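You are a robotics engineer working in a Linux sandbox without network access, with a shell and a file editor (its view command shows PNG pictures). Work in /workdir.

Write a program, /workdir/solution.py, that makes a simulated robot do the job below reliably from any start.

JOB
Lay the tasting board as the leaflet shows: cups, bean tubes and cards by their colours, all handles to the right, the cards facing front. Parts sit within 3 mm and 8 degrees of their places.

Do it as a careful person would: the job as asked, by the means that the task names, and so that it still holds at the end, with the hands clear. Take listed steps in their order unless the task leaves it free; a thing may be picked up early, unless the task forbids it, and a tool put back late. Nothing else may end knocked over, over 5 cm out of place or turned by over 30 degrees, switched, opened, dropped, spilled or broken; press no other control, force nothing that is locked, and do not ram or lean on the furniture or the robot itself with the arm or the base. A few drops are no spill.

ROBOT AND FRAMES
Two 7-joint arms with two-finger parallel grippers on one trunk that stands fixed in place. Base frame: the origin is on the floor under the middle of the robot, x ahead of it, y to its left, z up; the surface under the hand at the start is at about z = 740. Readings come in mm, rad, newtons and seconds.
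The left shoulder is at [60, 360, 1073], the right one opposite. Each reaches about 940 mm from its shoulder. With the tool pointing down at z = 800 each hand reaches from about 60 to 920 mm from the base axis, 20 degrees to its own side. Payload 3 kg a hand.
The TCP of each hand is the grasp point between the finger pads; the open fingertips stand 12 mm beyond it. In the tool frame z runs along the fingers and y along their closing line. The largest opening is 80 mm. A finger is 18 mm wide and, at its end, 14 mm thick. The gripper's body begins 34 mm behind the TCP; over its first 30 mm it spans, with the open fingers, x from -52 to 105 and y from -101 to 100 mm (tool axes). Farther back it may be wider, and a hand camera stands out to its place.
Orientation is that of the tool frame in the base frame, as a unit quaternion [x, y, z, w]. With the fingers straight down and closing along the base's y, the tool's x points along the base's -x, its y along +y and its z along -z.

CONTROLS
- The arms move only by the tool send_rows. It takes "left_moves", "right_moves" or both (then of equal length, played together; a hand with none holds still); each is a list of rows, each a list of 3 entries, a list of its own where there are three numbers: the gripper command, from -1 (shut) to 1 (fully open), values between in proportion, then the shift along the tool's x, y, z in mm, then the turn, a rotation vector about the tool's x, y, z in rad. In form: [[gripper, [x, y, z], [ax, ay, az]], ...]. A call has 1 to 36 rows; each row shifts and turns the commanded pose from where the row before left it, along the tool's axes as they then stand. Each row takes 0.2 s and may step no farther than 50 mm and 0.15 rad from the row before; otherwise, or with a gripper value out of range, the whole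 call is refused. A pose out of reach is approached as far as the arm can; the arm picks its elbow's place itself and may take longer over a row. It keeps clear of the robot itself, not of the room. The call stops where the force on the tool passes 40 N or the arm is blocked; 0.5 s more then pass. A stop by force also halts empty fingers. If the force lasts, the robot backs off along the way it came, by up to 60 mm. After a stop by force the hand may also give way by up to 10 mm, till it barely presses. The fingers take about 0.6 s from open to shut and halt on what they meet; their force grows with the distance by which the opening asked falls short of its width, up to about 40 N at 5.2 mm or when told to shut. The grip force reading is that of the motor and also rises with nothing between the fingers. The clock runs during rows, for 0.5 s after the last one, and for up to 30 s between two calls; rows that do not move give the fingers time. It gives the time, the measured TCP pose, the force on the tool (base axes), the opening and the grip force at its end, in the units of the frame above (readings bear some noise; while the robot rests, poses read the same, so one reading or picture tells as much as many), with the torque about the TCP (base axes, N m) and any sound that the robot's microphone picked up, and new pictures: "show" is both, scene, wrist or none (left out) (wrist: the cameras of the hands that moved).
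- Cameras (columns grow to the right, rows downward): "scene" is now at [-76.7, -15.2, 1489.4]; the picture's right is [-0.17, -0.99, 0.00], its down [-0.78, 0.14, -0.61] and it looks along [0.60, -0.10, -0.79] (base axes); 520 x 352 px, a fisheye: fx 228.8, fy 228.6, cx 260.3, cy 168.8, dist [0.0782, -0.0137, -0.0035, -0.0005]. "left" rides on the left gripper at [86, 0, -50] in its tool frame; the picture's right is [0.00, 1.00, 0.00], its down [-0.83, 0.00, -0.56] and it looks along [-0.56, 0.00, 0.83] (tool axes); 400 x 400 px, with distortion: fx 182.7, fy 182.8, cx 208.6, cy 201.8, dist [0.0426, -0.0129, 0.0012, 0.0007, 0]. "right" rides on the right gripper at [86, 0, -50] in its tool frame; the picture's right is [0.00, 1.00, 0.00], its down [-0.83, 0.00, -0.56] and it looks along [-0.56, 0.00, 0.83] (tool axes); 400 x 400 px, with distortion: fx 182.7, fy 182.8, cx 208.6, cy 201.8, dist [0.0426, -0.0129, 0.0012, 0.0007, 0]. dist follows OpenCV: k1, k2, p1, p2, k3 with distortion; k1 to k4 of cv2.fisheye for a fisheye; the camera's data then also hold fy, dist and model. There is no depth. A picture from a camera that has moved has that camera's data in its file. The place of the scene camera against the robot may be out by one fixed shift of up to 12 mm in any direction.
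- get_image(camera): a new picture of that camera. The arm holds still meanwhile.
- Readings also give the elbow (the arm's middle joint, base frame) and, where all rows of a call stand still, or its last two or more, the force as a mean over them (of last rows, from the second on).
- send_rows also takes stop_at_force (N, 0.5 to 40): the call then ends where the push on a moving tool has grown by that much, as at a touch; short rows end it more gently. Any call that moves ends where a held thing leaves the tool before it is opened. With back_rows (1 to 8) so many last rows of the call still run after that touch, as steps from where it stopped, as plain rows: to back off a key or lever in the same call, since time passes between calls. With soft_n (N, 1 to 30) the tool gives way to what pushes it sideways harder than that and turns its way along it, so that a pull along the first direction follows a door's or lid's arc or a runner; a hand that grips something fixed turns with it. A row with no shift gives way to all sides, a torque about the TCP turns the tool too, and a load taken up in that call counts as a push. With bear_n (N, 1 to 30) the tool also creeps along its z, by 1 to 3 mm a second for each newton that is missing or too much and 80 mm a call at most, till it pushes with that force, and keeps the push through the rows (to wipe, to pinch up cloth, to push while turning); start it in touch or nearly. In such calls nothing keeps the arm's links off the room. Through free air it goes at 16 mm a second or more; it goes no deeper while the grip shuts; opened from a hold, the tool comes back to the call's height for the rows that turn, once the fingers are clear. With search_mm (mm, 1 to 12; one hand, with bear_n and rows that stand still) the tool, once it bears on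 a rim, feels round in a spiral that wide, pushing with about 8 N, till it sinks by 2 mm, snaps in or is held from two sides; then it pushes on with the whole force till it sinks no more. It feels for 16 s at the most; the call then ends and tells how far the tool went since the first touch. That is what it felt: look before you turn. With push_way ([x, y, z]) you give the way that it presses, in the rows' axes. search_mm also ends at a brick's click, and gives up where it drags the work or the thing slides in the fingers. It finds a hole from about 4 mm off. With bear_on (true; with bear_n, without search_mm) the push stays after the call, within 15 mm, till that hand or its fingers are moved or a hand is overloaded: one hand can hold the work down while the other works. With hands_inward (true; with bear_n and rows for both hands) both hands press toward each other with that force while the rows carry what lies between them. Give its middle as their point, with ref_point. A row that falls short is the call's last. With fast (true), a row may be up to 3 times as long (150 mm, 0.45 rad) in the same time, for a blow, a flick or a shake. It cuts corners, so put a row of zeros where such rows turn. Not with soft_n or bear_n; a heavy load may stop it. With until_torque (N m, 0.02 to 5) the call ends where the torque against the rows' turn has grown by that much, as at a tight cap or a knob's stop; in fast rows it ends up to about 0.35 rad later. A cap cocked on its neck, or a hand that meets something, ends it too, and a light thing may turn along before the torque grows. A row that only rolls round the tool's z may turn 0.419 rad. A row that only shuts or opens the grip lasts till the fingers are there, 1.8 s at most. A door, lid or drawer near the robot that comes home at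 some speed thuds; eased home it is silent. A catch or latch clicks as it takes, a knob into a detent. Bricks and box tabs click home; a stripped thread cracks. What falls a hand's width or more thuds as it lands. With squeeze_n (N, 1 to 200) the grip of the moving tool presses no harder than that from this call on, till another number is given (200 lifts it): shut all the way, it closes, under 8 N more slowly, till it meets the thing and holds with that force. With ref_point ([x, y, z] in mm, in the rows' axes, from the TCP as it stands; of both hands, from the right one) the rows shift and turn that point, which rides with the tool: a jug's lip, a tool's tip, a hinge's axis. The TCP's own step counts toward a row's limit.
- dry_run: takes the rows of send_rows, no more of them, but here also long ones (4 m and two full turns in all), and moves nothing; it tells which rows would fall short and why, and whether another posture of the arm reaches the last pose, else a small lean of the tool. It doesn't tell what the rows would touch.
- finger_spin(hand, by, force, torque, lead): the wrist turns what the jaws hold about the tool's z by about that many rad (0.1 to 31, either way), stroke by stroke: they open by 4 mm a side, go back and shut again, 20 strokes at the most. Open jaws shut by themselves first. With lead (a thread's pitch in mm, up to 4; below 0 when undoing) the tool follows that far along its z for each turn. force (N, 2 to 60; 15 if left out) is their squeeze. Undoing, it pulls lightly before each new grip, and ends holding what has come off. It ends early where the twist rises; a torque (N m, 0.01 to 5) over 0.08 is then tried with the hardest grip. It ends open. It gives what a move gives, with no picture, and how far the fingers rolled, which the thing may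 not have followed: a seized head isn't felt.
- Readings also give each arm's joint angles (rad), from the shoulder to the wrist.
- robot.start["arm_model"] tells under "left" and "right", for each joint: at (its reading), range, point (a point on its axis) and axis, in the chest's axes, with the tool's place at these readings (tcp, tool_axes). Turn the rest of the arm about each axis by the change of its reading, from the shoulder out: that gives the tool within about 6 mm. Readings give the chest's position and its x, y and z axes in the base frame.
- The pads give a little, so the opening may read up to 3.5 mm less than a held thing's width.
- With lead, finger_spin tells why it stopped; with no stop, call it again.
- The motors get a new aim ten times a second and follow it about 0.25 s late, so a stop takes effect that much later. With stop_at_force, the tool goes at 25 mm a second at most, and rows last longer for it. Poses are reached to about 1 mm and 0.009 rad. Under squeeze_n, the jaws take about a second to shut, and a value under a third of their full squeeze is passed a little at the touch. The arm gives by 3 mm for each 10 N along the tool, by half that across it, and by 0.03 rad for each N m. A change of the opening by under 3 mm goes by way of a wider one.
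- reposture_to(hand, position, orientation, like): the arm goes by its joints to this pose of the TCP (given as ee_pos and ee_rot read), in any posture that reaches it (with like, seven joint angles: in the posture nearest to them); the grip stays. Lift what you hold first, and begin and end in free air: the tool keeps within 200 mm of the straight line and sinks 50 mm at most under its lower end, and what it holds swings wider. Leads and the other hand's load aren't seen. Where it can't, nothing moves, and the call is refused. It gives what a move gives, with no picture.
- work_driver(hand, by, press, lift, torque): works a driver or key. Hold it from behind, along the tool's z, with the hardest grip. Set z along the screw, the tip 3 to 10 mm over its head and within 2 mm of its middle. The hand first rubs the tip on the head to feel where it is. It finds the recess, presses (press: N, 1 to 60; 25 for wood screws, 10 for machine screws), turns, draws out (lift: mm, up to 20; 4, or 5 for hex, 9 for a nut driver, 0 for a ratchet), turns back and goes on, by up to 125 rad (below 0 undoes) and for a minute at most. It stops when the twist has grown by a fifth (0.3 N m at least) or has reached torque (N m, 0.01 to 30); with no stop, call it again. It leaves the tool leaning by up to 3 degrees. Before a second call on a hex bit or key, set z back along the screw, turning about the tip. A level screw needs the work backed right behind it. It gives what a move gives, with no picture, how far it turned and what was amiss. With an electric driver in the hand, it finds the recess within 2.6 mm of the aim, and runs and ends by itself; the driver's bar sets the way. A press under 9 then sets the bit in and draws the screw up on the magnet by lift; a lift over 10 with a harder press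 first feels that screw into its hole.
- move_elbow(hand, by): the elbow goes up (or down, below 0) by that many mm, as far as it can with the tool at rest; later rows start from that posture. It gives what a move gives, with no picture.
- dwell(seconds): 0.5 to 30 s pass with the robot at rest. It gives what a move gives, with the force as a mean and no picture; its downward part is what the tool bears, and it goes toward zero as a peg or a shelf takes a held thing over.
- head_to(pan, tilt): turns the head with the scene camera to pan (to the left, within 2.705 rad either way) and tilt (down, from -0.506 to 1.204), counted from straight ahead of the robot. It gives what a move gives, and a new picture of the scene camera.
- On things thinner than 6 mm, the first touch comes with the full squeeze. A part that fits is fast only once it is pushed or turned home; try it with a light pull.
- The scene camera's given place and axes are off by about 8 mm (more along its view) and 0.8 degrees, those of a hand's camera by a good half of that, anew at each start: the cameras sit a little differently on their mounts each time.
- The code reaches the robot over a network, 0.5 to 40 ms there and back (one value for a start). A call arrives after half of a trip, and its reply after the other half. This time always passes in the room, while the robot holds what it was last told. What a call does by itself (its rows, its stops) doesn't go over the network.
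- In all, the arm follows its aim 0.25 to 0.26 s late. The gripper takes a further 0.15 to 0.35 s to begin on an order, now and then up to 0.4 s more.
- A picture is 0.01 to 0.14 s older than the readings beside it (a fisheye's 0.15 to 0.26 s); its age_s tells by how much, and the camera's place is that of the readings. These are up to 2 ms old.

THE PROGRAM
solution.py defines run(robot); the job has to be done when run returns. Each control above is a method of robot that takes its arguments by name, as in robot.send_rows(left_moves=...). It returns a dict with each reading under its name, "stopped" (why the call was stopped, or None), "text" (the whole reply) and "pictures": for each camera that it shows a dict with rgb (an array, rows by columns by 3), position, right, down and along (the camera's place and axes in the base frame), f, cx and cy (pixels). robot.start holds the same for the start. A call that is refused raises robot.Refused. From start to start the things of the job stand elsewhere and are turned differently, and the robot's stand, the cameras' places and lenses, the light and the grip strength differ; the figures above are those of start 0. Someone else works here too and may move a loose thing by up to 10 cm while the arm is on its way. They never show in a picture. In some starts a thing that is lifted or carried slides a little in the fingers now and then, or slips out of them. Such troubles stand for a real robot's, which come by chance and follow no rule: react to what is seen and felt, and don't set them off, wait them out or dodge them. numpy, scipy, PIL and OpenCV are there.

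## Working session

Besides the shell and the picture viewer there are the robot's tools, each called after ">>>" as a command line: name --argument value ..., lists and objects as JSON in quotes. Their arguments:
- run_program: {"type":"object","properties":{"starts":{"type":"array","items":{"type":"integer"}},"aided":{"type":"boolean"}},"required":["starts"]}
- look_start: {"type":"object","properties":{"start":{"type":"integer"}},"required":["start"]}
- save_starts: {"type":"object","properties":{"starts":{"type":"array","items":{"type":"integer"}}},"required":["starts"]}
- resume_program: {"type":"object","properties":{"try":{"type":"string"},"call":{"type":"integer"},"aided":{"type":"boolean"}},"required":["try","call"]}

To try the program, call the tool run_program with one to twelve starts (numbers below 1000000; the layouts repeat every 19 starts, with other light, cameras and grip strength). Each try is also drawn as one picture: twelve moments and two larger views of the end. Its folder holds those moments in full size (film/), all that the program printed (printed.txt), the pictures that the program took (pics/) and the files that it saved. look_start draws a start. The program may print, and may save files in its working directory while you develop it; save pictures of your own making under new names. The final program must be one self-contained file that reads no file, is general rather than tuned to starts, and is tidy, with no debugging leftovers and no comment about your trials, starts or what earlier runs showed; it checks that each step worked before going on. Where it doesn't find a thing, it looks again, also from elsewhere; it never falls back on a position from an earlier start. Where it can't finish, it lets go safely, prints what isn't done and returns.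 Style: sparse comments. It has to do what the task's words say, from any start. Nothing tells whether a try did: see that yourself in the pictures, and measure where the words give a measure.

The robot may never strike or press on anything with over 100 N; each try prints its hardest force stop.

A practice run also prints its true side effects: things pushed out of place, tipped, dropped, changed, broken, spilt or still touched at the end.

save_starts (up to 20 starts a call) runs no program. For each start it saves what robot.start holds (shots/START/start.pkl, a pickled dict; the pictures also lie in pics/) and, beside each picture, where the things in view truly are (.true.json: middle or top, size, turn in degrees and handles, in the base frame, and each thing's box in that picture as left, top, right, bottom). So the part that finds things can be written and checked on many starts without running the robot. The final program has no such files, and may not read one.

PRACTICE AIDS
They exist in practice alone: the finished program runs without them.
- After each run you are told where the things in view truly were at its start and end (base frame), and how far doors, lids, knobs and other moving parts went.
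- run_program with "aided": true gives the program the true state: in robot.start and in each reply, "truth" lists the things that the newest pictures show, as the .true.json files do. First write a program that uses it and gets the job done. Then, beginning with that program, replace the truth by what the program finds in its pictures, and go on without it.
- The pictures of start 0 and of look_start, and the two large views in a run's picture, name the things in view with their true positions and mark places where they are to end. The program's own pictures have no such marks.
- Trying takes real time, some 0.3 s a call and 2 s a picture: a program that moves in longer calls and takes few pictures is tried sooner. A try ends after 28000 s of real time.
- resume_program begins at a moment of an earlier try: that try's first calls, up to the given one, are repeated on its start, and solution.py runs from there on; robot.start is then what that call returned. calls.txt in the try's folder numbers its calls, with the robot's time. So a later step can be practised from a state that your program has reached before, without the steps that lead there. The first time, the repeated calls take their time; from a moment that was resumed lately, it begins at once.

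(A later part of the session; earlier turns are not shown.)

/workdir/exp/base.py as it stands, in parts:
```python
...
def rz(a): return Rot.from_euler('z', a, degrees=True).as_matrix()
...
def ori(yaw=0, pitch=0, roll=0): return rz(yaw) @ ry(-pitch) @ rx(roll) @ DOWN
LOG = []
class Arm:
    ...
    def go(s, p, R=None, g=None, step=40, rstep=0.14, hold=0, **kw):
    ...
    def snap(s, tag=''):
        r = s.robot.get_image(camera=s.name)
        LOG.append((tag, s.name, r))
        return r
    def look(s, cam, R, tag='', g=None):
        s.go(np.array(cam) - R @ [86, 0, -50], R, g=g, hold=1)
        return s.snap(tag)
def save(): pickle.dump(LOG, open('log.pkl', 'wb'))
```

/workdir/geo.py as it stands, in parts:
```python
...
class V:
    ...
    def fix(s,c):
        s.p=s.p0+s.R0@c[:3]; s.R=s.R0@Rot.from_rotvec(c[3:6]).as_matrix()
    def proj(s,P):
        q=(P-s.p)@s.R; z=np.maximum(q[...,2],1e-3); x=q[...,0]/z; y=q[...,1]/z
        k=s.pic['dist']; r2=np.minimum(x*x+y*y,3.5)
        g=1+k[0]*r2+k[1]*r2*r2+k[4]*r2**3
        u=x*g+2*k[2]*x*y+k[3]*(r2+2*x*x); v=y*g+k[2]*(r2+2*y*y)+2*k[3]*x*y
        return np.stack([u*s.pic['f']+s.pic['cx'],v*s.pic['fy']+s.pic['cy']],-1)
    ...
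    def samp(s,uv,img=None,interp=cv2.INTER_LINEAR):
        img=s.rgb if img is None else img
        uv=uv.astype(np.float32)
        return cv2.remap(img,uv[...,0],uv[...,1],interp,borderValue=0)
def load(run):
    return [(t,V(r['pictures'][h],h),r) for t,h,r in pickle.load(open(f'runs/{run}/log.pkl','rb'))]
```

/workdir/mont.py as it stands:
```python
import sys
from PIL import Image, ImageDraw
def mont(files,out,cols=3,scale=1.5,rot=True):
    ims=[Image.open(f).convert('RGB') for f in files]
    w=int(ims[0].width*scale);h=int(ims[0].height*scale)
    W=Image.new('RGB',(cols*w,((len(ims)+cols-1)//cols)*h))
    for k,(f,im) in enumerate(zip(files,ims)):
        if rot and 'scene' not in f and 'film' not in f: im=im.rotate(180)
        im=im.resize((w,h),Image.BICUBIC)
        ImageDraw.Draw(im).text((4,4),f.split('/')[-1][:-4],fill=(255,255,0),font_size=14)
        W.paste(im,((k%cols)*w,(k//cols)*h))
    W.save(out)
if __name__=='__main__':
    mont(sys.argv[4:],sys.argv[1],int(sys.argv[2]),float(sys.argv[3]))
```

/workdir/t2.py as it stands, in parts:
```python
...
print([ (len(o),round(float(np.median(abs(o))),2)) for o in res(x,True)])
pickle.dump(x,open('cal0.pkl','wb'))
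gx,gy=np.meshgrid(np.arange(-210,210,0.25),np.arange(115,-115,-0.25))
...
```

View /workdir/v/a.png

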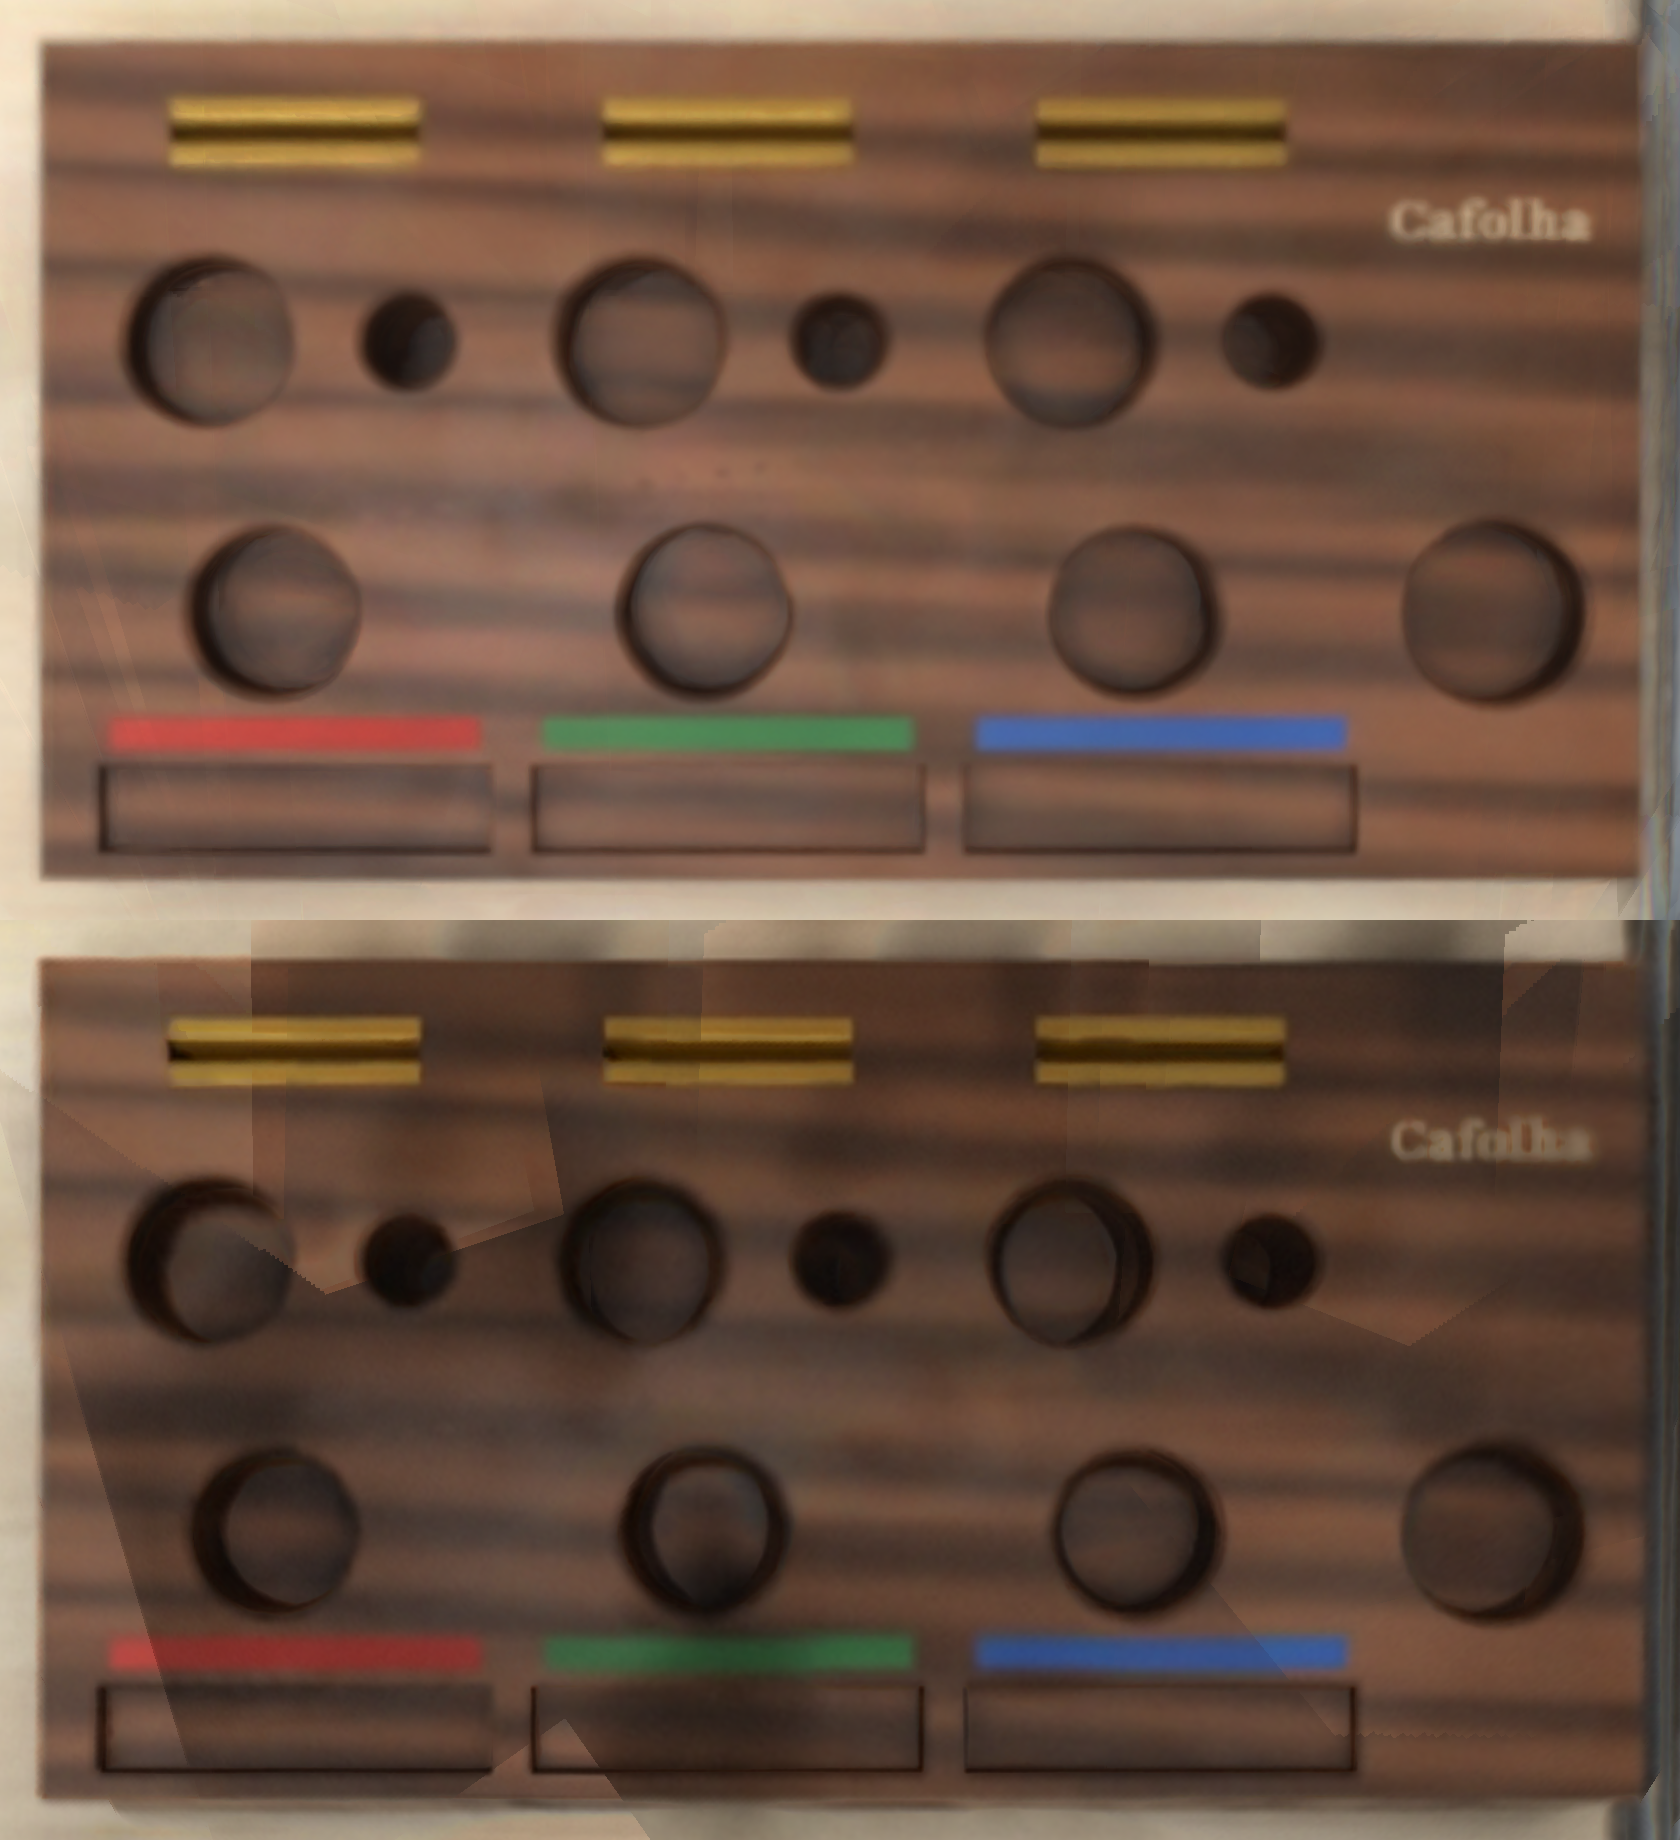

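```bash
cd /workdir; cat exp/base.py > solution.py; cat >> solution.py <<'EOF'
def aim(A, tgt, dist, yaw, pitch, tag, roll=0, g=None):
    Rm = ori(yaw, pitch, roll)
    al = Rm @ np.array([-0.5623, 0, 0.8269])
    return A.look(np.array(tgt) - al*dist, Rm, tag, g=g)
def run(robot):
    L, R = Arm(robot, 'left'), Arm(robot, 'right')
    L.go([450, 350, 1000], ori())
    aim(L, [471,371,775], 170, 0, 10, 'cup')
    aim(L, [471,371,785], 170, 0, -20, 'cup')
    aim(L, [471,371,785], 170, -40, 35, 'cup')
    L.go([380, 250, 950], ori())
    aim(L, [436,152,780], 190, 0, 35, 'glass')
    aim(L, [436,152,780], 190, 0, 0, 'glass')
    L.go([500, 250, 950], ori())
    aim(L, [790,350,760], 190, 0, 0, 'ram')
    aim(L, [790,350,760], 190, 40, 20, 'ram')
    L.go([600, 350, 1000], ori())
    aim(L, [800,100,800], 350, -80, 10, 'leaf')
    L.go([450, 350, 1100], ori(-80,10))
    aim(R, [477,-454,760], 140, 0, -25, 'spoon')
    aim(R, [477,-454,760], 170, 0, 20, 'spoon')
    R.go([420, -480, 950], ori())
    aim(R, [477,-454,770], 170, 90, 25, 'spoon')
    aim(R, [595,-454,770], 170, 90, 0, 'spoon')
    R.go([420, -480, 950], ori())
    aim(R, [470,-350,785], 190, 0, 35, 'card')
    R.go([420, -400, 1000], ori())
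    R.go([520, -120, 1150], ori())
    L.go([450, 350, 1100], ori(-90,40))
    aim(L, [520,-120,1180], 300, -90, 56, 'grip')
    R.go([520, -120, 1150], ori(90))
    L.snap('grip'); LOG.append(('pose', 'right', R.snap('r')))
    R.go([520, -120, 1150], ori(90), g=-0.5, hold=4)
    L.snap('grip'); R.snap('r')
    R.go([520, -120, 1150], ori(90), g=-1, hold=4); R.snap('r')
    R.go([520, -120, 1150], ori(90, 80), g=1)
    L.snap('grip'); R.snap('r')
    save()
EOF
```

```text
(no output)
```

>>> run_program --starts '[0]' --aided true

```text
start 0: the program ran to its end; ended at 61 s after 49 calls; force stops 1, the hardest at 40 N; side effects: none; picture: runs/007_start0/film.png
truly, at the start (base frame, mm): tasting board middle [592.0, -52.0, 752.0], turned -89.0 degrees; red origin card middle [590.0, -316.0, 779.0], turned -90.0 degrees; red bean tube middle [700.0, -395.0, 791.0], turned -90.0 degrees; small water glass middle [622.0, 220.0, 784.0], turned 174.0 degrees; red tasting cup middle [683.0, 354.0, 774.0], turned 35.0 degrees; tasting spoon middle [477.0, -454.0, 759.0], turned 0.0 degrees; green origin card middle [710.0, -316.0, 779.0], turned -90.0 degrees; green bean tube middle [490.0, -395.0, 791.0], turned -90.0 degrees; small water glass middle [698.0, 260.0, 784.0], turned -35.0 degrees; green tasting cup middle [471.0, 371.0, 774.0], turned -108.0 degrees; tasting spoon middle [595.0, -454.0, 759.0], turned 0.0 degrees; blue origin card middle [470.0, -316.0, 779.0], turned -90.0 degrees; blue bean tube middle [595.0, -395.0, 791.0], turned -90.0 degrees; small water glass middle [436.0, 152.0, 776.0], turned -162.0 degrees; blue tasting cup middle [570.0, 368.0, 774.0], turned -58.0 degrees; tasting spoon middle [713.0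, -454.0, 759.0], turned 0.0 degrees
truly, at the end (base frame, mm): tasting board middle [592.0, -52.0, 752.0], turned -89.0 degrees; red origin card middle [588.0, -316.0, 779.0], turned -90.0 degrees; red bean tube middle [698.0, -395.0, 791.0], turned -90.0 degrees; small water glass middle [622.0, 220.0, 784.0], turned 174.0 degrees; red tasting cup middle [683.0, 354.0, 774.0], turned 35.0 degrees; tasting spoon middle [475.0, -454.0, 759.0], turned 0.0 degrees; green origin card middle [708.0, -316.0, 779.0], turned -90.0 degrees; green bean tube middle [470.0, -403.0, 791.0], turned -87.0 degrees; small water glass middle [698.0, 260.0, 784.0], turned -35.0 degrees; green tasting cup middle [471.0, 371.0, 774.0], turned -108.0 degrees; tasting spoon middle [593.0, -454.0, 759.0], turned 0.0 degrees; blue origin card middle [468.0, -316.0, 779.0], turned -90.0 degrees; blue bean tube middle [593.0, -395.0, 791.0], turned -90.0 degrees; small water glass middle [436.0, 152.0, 776.0], turned -162.0 degrees; blue tasting cup middle [570.0, 368.0, 774.0], turned -58.0 degrees; tasting spoon middle [711.0, -454.0, 759.0], turned 0.0 degrees
  0.11] F [0.1, 0.7, -0.1] w 80.3 t 12.0
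left go [415.2 152.  887.1] err [ 0.34 -0.1  -0.01] [-0.23 -0.11  0.  ] F [0.5, -0.1, 0.2] w 80.3 t 13.7
left go [500. 250. 950.] err [1.1 0.7 0.1] [ 0.23  0.23 -0.34] F [0.8, -0.4, 0.3] w 80.3 t 15.2
left go [769.2 350.  867.1] err [ 0.24 -1.2  -0.51] [-0.34  0.11  0.  ] F [0.5, 0.1, 0.5] w 80.3 t 17.9
left go [746.9 313.9 853.5] err [ 0.06 -0.27  0.58] [ 0.17 -0.28  0.03] F [0.1, 0.5, 0.3] w 80.3 t 19.8
left go [ 600.  350. 1000.] err [0.2 1.2 0.9] [-0.11  0.   -0.11] F [0.2, 0.2, 0.1] w 80.3 t 21.6
left go [ 773.8  248.4 1016.5] err [ 0.97 -0.61 -1.04] [-0.03  0.16  0.24] F [-0.4, 0.1, -0.9] w 80.3 t 24.5
left go [ 450.  350. 1100.] err [-0.7 -0.2 -1.8] [ 0.25 -0.23  0.12] F [-0.5, 0.5, -0.9] w 80.3 t 26.8
STOP stopped in row 9 (right hand): the force on the tool passed its limit at 40 N (the readings are from after the stop); the commanded pose is now the measured one
right go [ 511.4 -454.   816.5] err [-3.49 18.1  27.17] [ 0.81 -2.16 -0.06] F [0.2, -0.3, 5.4] w 80.2 t 29.1
right go [ 437.  -454.   841.8] err [-0.31  0.2  -0.83] [-0.51 -0.51  0.26] F [0.6, 0.1, -0.2] w 80.2 t 32.7
right go [ 420. -480.  950.] err [-0.6  0.9  0.1] [-0.23  0.23 -0.23] F [-0.7, 1.1, -0.4] w 80.2 t 34.2
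right go [ 477. -501.  848.] err [-0.4  -0.03 -0.43] [ 0.32  0.04 -0.16] F [0.6, -0.3, -0.1] w 80.2 t 37.3
right go [ 595.  -463.6  860.6] err [0.9  0.59 0.23] [-0.24 -0.08  0.  ] F [0.1, 0.5, -0.5] w 80.2 t 39.0
right go [ 420. -480.  950.] err [0.1 0.5 0. ] [ 0.23 -0.23  0.  ] F [0.6, 0.6, -0.6] w 80.2 t 42.0
right go [ 391.5 -350.   860.8] err [-1.69 -0.8  -0.29] [-0.14  0.45  0.07] F [-0.1, -0.1, -0.2] w 80.2 t 44.1
right go [ 420. -400. 1000.] err [ 0.  -1.1  0.6] [ 0.   -0.34  0.  ] F [0.1, -0.4, -0.2] w 80.2 t 46.5
right go [ 520. -120. 1150.] err [ 1.6  0.8 -1.3] [-0.23  0.34  0.11] F [-0.7, -0.6, -0.5] w 80.2 t 48.8
left go [ 450.  350. 1100.] err [-0.4 -0.8  0.5] [-0.02  0.12 -0.13] F [-0.4, -1.0, 0.1] w 80.3 t 50.1
left go [ 520.    90.4 1222.2] err [0.9  1.05 1.19] [-0.1  -0.14  0.26] F [-0.4, 1.3, 0.2] w 80.3 t 52.6
right go [ 520. -120. 1150.] err [-0.2  0.1  0.4] [-0.   -0.16  0.16] F [0.6, 0.7, 0.6] w 80.2 t 55.5
right go [ 520. -120. 1150.] err [-0.2 -0.1 -0.9] [ 0.16  0.16 -0.32] F [1.1, 0.4, 0.6] w 20.4 t 57.0
right go [ 520. -120. 1150.] err [ 0.8 -0.2  0.5] [-0.   -0.16  0.16] F [-0.1, -0.1, -0.7] w 0.0 t 58.6
right go [ 520. -120. 1150.] err [-1.2  0.7  0.6] [-0.04  0.06  0.05] F [-0.8, 0.5, 0.5] w 79.4 t 61.1
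```

```bash
cd /workdir/runs/007_start0/pics; python3 ../../../mont.py ../../../v/a.png 4 1.2 $(ls *.png | grep -v ^000 | head -13 | sed 4d); python3 ../../../mont.py ../../../v/b.png 4 1.2 $(ls *.png | grep -v ^000 | tail -8)
```

```text
(no output)
```

View /workdir/v/a.png

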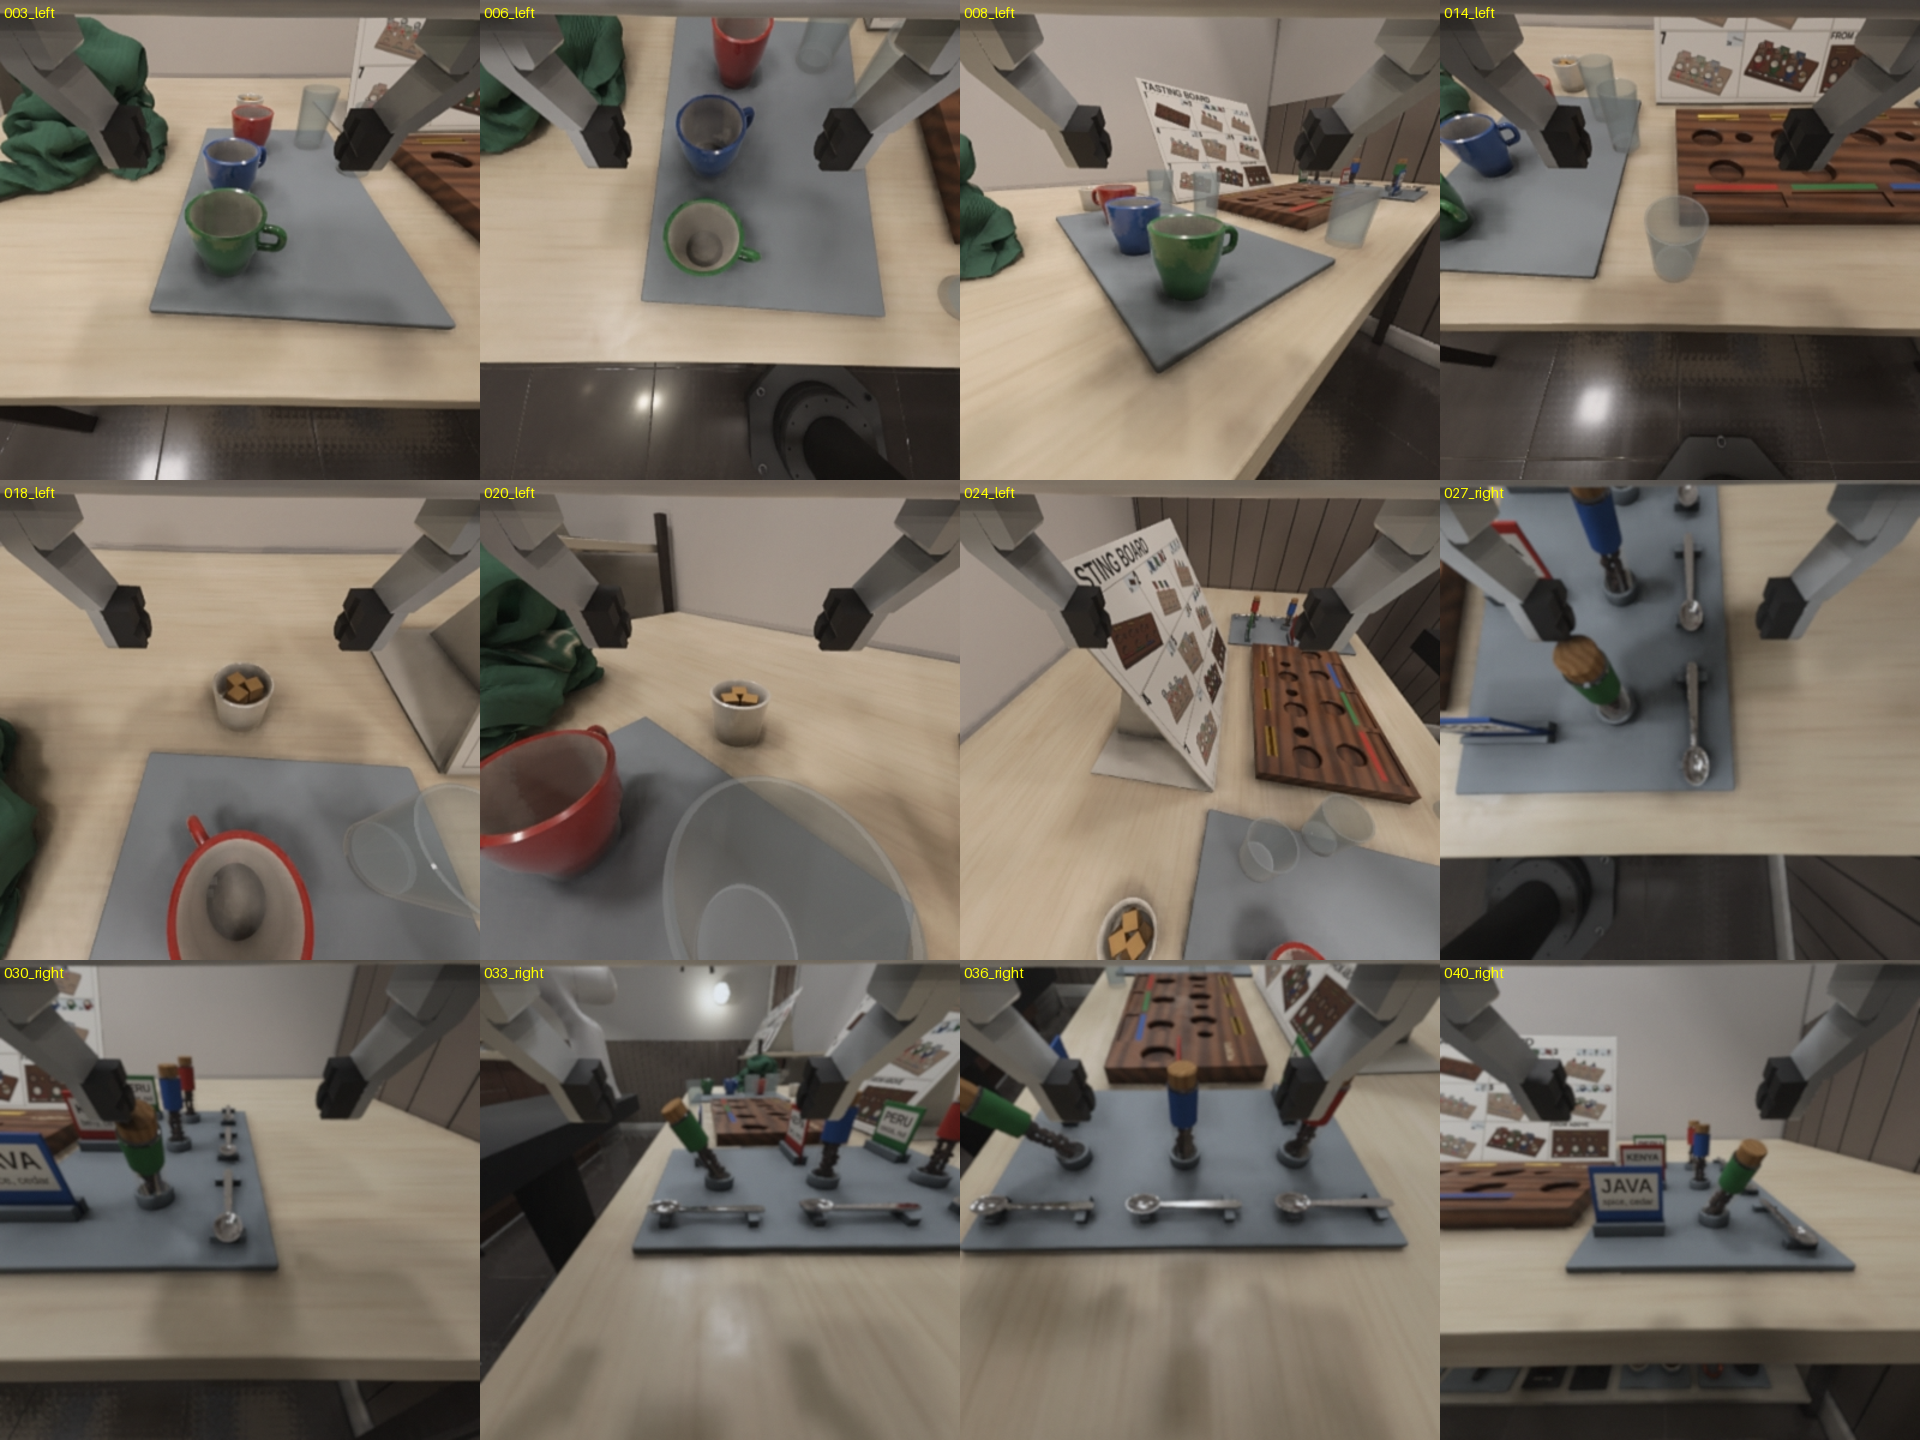

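View /workdir/v/b.png

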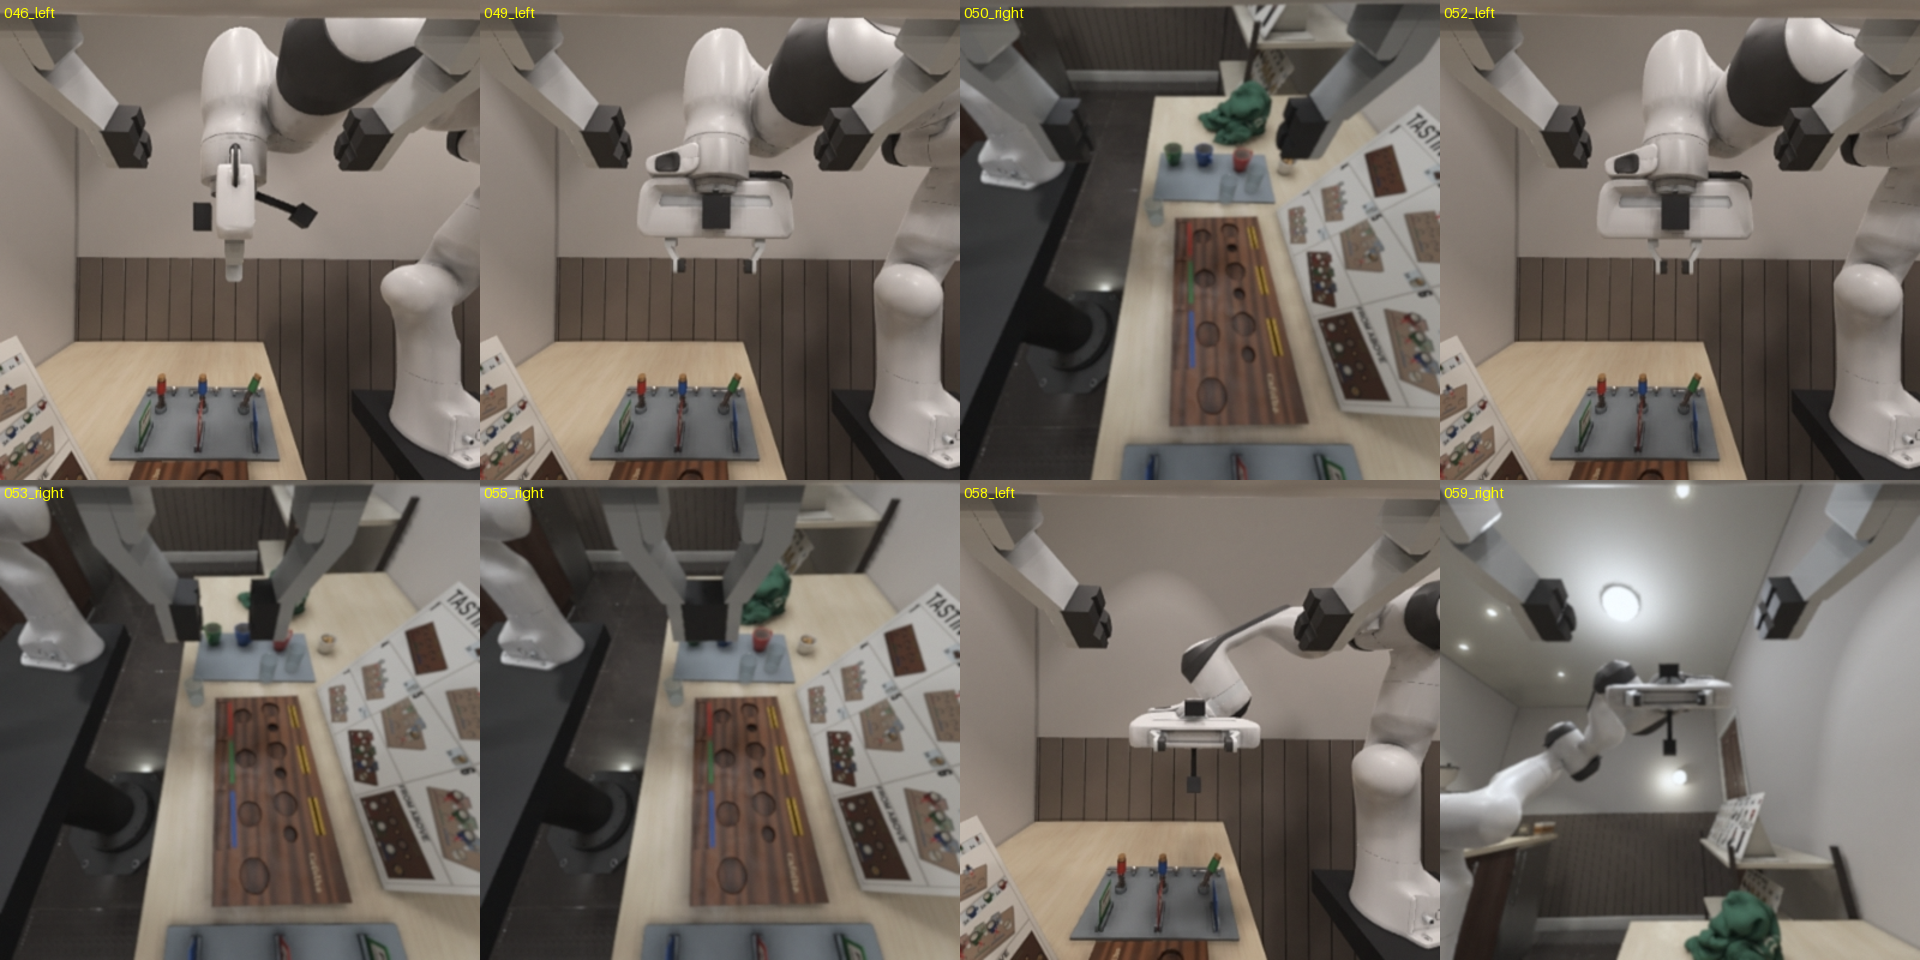

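```bash
cd /workdir; cat > t3.py <<'EOF'
from geo import *
x=pickle.load(open('cal0.pkl','rb'))
L=[l for l in load('007_start0')]
for t,v,r in L: v.fix(x[:6] if v.hand=='left' else x[6:12])
print([(i,t) for i,(t,v,r) in enumerate(L)])
def plane(v,c,hw,z0,z1,s=6,az=None):
    d=np.array(c,float)-v.p[:2]; d/=np.linalg.norm(d)
    if az is not None: d=np.array([np.cos(np.radians(az)),np.sin(np.radians(az))])
    a,z=np.meshgrid(np.arange(-hw,hw,1/s),np.arange(z1,z0,-1/s))
    P=np.stack([c[0]+a*d[1],c[1]-a*d[0],z],-1)
    im=np.clip(v.samp(v.proj(P),interp=cv2.INTER_CUBIC)*1.3,0,255).astype(np.uint8).copy()
    for k in range(-hw//10*10,hw,10):
        cv2.line(im,(int((k+hw)*s),0),(int((k+hw)*s),im.shape[0] if k==0 else 10),(255,255,0),1); cv2.putText(im,str(k),(int((k+hw)*s)-8,22),0,0.35,(255,255,0))
    for k in range(z0//10*10,z1,10):
        cv2.line(im,(0,int((z1-k)*s)),(10,int((z1-k)*s)),(255,255,0),1); cv2.putText(im,str(k),(12,int((z1-k)*s)+4),0,0.35,(255,255,0))
    return im
if __name__=='__main__':
    ax=np.array([471,371])-9.5*np.array([np.cos(np.radians(-108)),np.sin(np.radians(-108))])
    rs=[plane(L[2][1],ax,50,735,845,az=-18),plane(L[3][1],[436,152],50,735,845),plane(L[12][1],[468,-316],50,735,845,az=0)]
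    r2=[plane(L[11][1],[593,-395],50,735,845),plane(L[11][1],[593,-454],50,735,845,az=90),plane(L[10][1],[475,-454],50,735,845,az=90)]
    Image.fromarray(np.vstack([np.hstack(rs),np.hstack(r2)])).save('v/a.png')
EOF
python3 t3.py
```

```text
[(0, 'cup'), (1, 'cup'), (2, 'cup'), (3, 'glass'), (4, 'glass'), (5, 'ram'), (6, 'ram'), (7, 'leaf'), (8, 'spoon'), (9, 'spoon'), (10, 'spoon'), (11, 'spoon'), (12, 'card'), (13, 'grip'), (14, 'grip'), (15, 'r'), (16, 'pose'), (17, 'grip'), (18, 'r'), (19, 'r'), (20, 'grip'), (21, 'r')]
```

View /workdir/v/a.png

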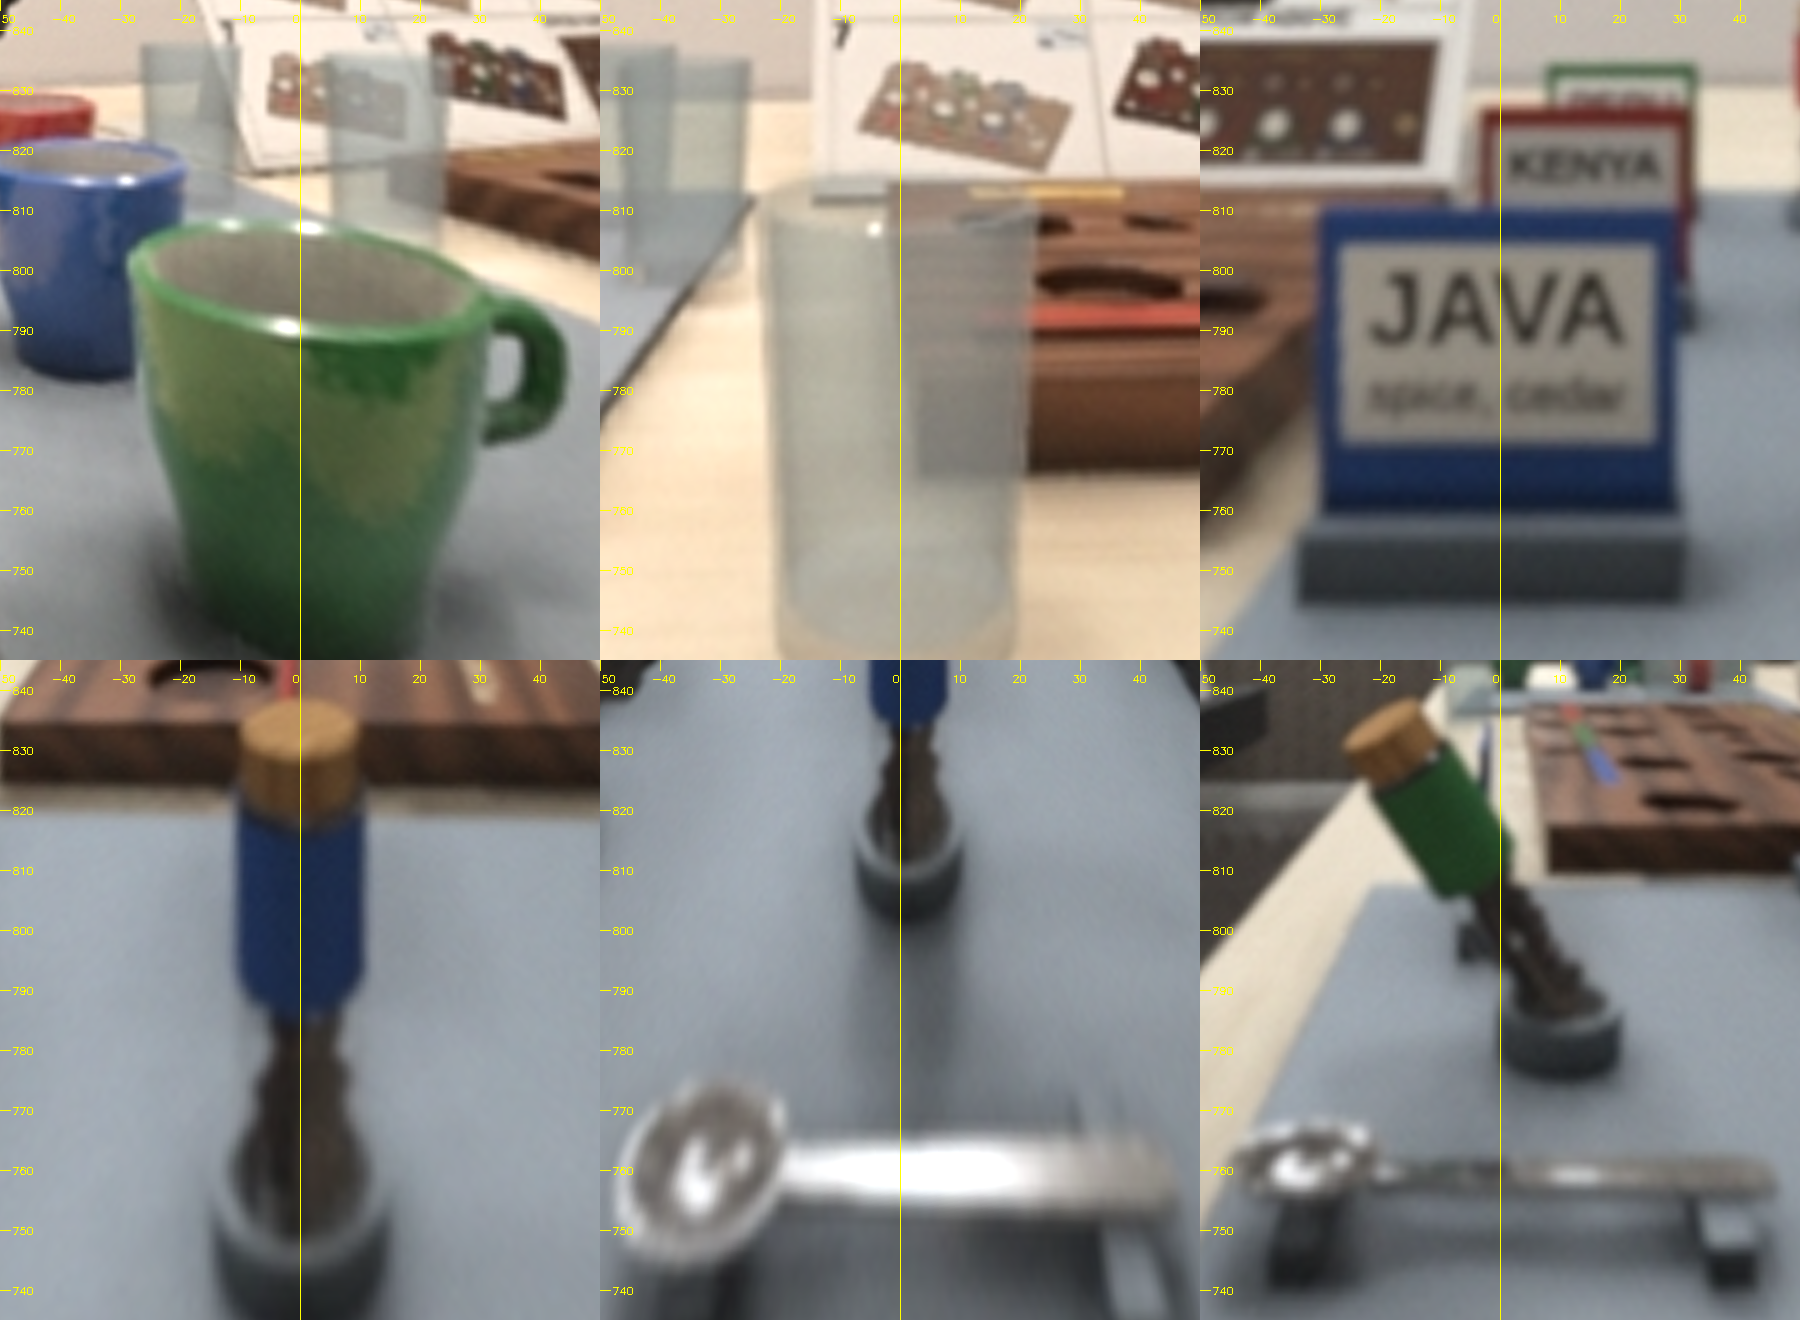

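```bash
cd /workdir; cat > t4.py <<'EOF'
from t3 import *
def tri(obs):
    A=np.zeros((3,3));b=np.zeros(3)
    for v,uv in obs:
        d=v.ray([399-np.array(uv)])[0]; d/=np.linalg.norm(d); M=np.eye(3)-np.outer(d,d); A+=M; b+=M@v.p
    return np.linalg.solve(A,b)
c=tri([(L[5][1],(243/1.2,(684-480)/1.2)),(L[6][1],((739-480)/1.2,(694-480)/1.2)),(L[7][1],((1129-960)/1.2,(938-480)/1.2))]); print('ram',c)
L5=load('005_start0')
for t,v,r in L5: v.fix(x[:6] if v.hand=='left' else x[6:12])
f=lambda u,v:(u/1.5,v/1.5)
print('leaf BL',L5[4][1].at([399-np.array(f(177,1121-600))],740))
print('leaf BR',L5[6][1].at([399-np.array(f(1670-1200,1111-600))],740))
print('leaf TR',tri([(L5[3][1],f(1757-1200,177)),(L[7][1],((1170-960)/1.2,(519-480)/1.2))]))
print('leaf TL',tri([(L[2][1],((1137-960)/1.2,78/1.2)),(L5[1][1],f(175,176))]))
print('stand',L[7][1].at([399-np.array(((1091-960)/1.2,(773-480)/1.2))],742))
def tplane(v,p,Q,ax,s=3):
    a,z=np.meshgrid(np.arange(-120,120,1/s),np.arange(-170,30,1/s))
    P=p+a[...,None]*Q[:,ax]+z[...,None]*Q[:,2]
    im=np.clip(v.samp(v.proj(P),interp=cv2.INTER_CUBIC)*1.3,0,255).astype(np.uint8).copy()
    for k in range(-120,120,20):
        cv2.line(im,(int((k+120)*s),0),(int((k+120)*s),im.shape[0]),(255,255,0),1); cv2.putText(im,str(k),(int((k+120)*s)-8,22),0,0.35,(0,0,255))
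    for k in range(-160,30,20):
        cv2.line(im,(0,int((k+170)*s)),(720,int((k+170)*s)),(255,255,0),1); cv2.putText(im,str(k),(12,int((k+170)*s)+4),0,0.35,(0,0,255))
    return im
D=np.diag([-1.,1,-1])
a=np.hstack([tplane(L[13][1],np.array([521.6,-119.2,1148.7]),D,0),tplane(L[14][1],np.array([519.8,-119.9,1150.4]),rz(90)@D,1)])
b=np.hstack([plane(L[6][1],c[:2],40,725,825),plane(L[5][1],c[:2],40,725,825),plane(L[0][1],[474,380],40,725,825)])
Image.fromarray(np.vstack([a,b])).save('v/a.png')
EOF
python3 t4.py
```

```text
[(0, 'cup'), (1, 'cup'), (2, 'cup'), (3, 'glass'), (4, 'glass'), (5, 'ram'), (6, 'ram'), (7, 'leaf'), (8, 'spoon'), (9, 'spoon'), (10, 'spoon'), (11, 'spoon'), (12, 'card'), (13, 'grip'), (14, 'grip'), (15, 'r'), (16, 'pose'), (17, 'grip'), (18, 'r'), (19, 'r'), (20, 'grip'), (21, 'r')]
ram [811.83043848 343.73918337 781.71763926]
leaf BL [[755.14126533 184.11451666 740.        ]]
leaf BR [[ 763.07887321 -238.69467603  740.        ]]
leaf TR [ 910.35565508 -233.09324705 1004.18627267]
leaf TL [ 897.44546615  185.12826082 1004.00203606]
stand [[942.84267074 189.40001396 742.        ]]
```

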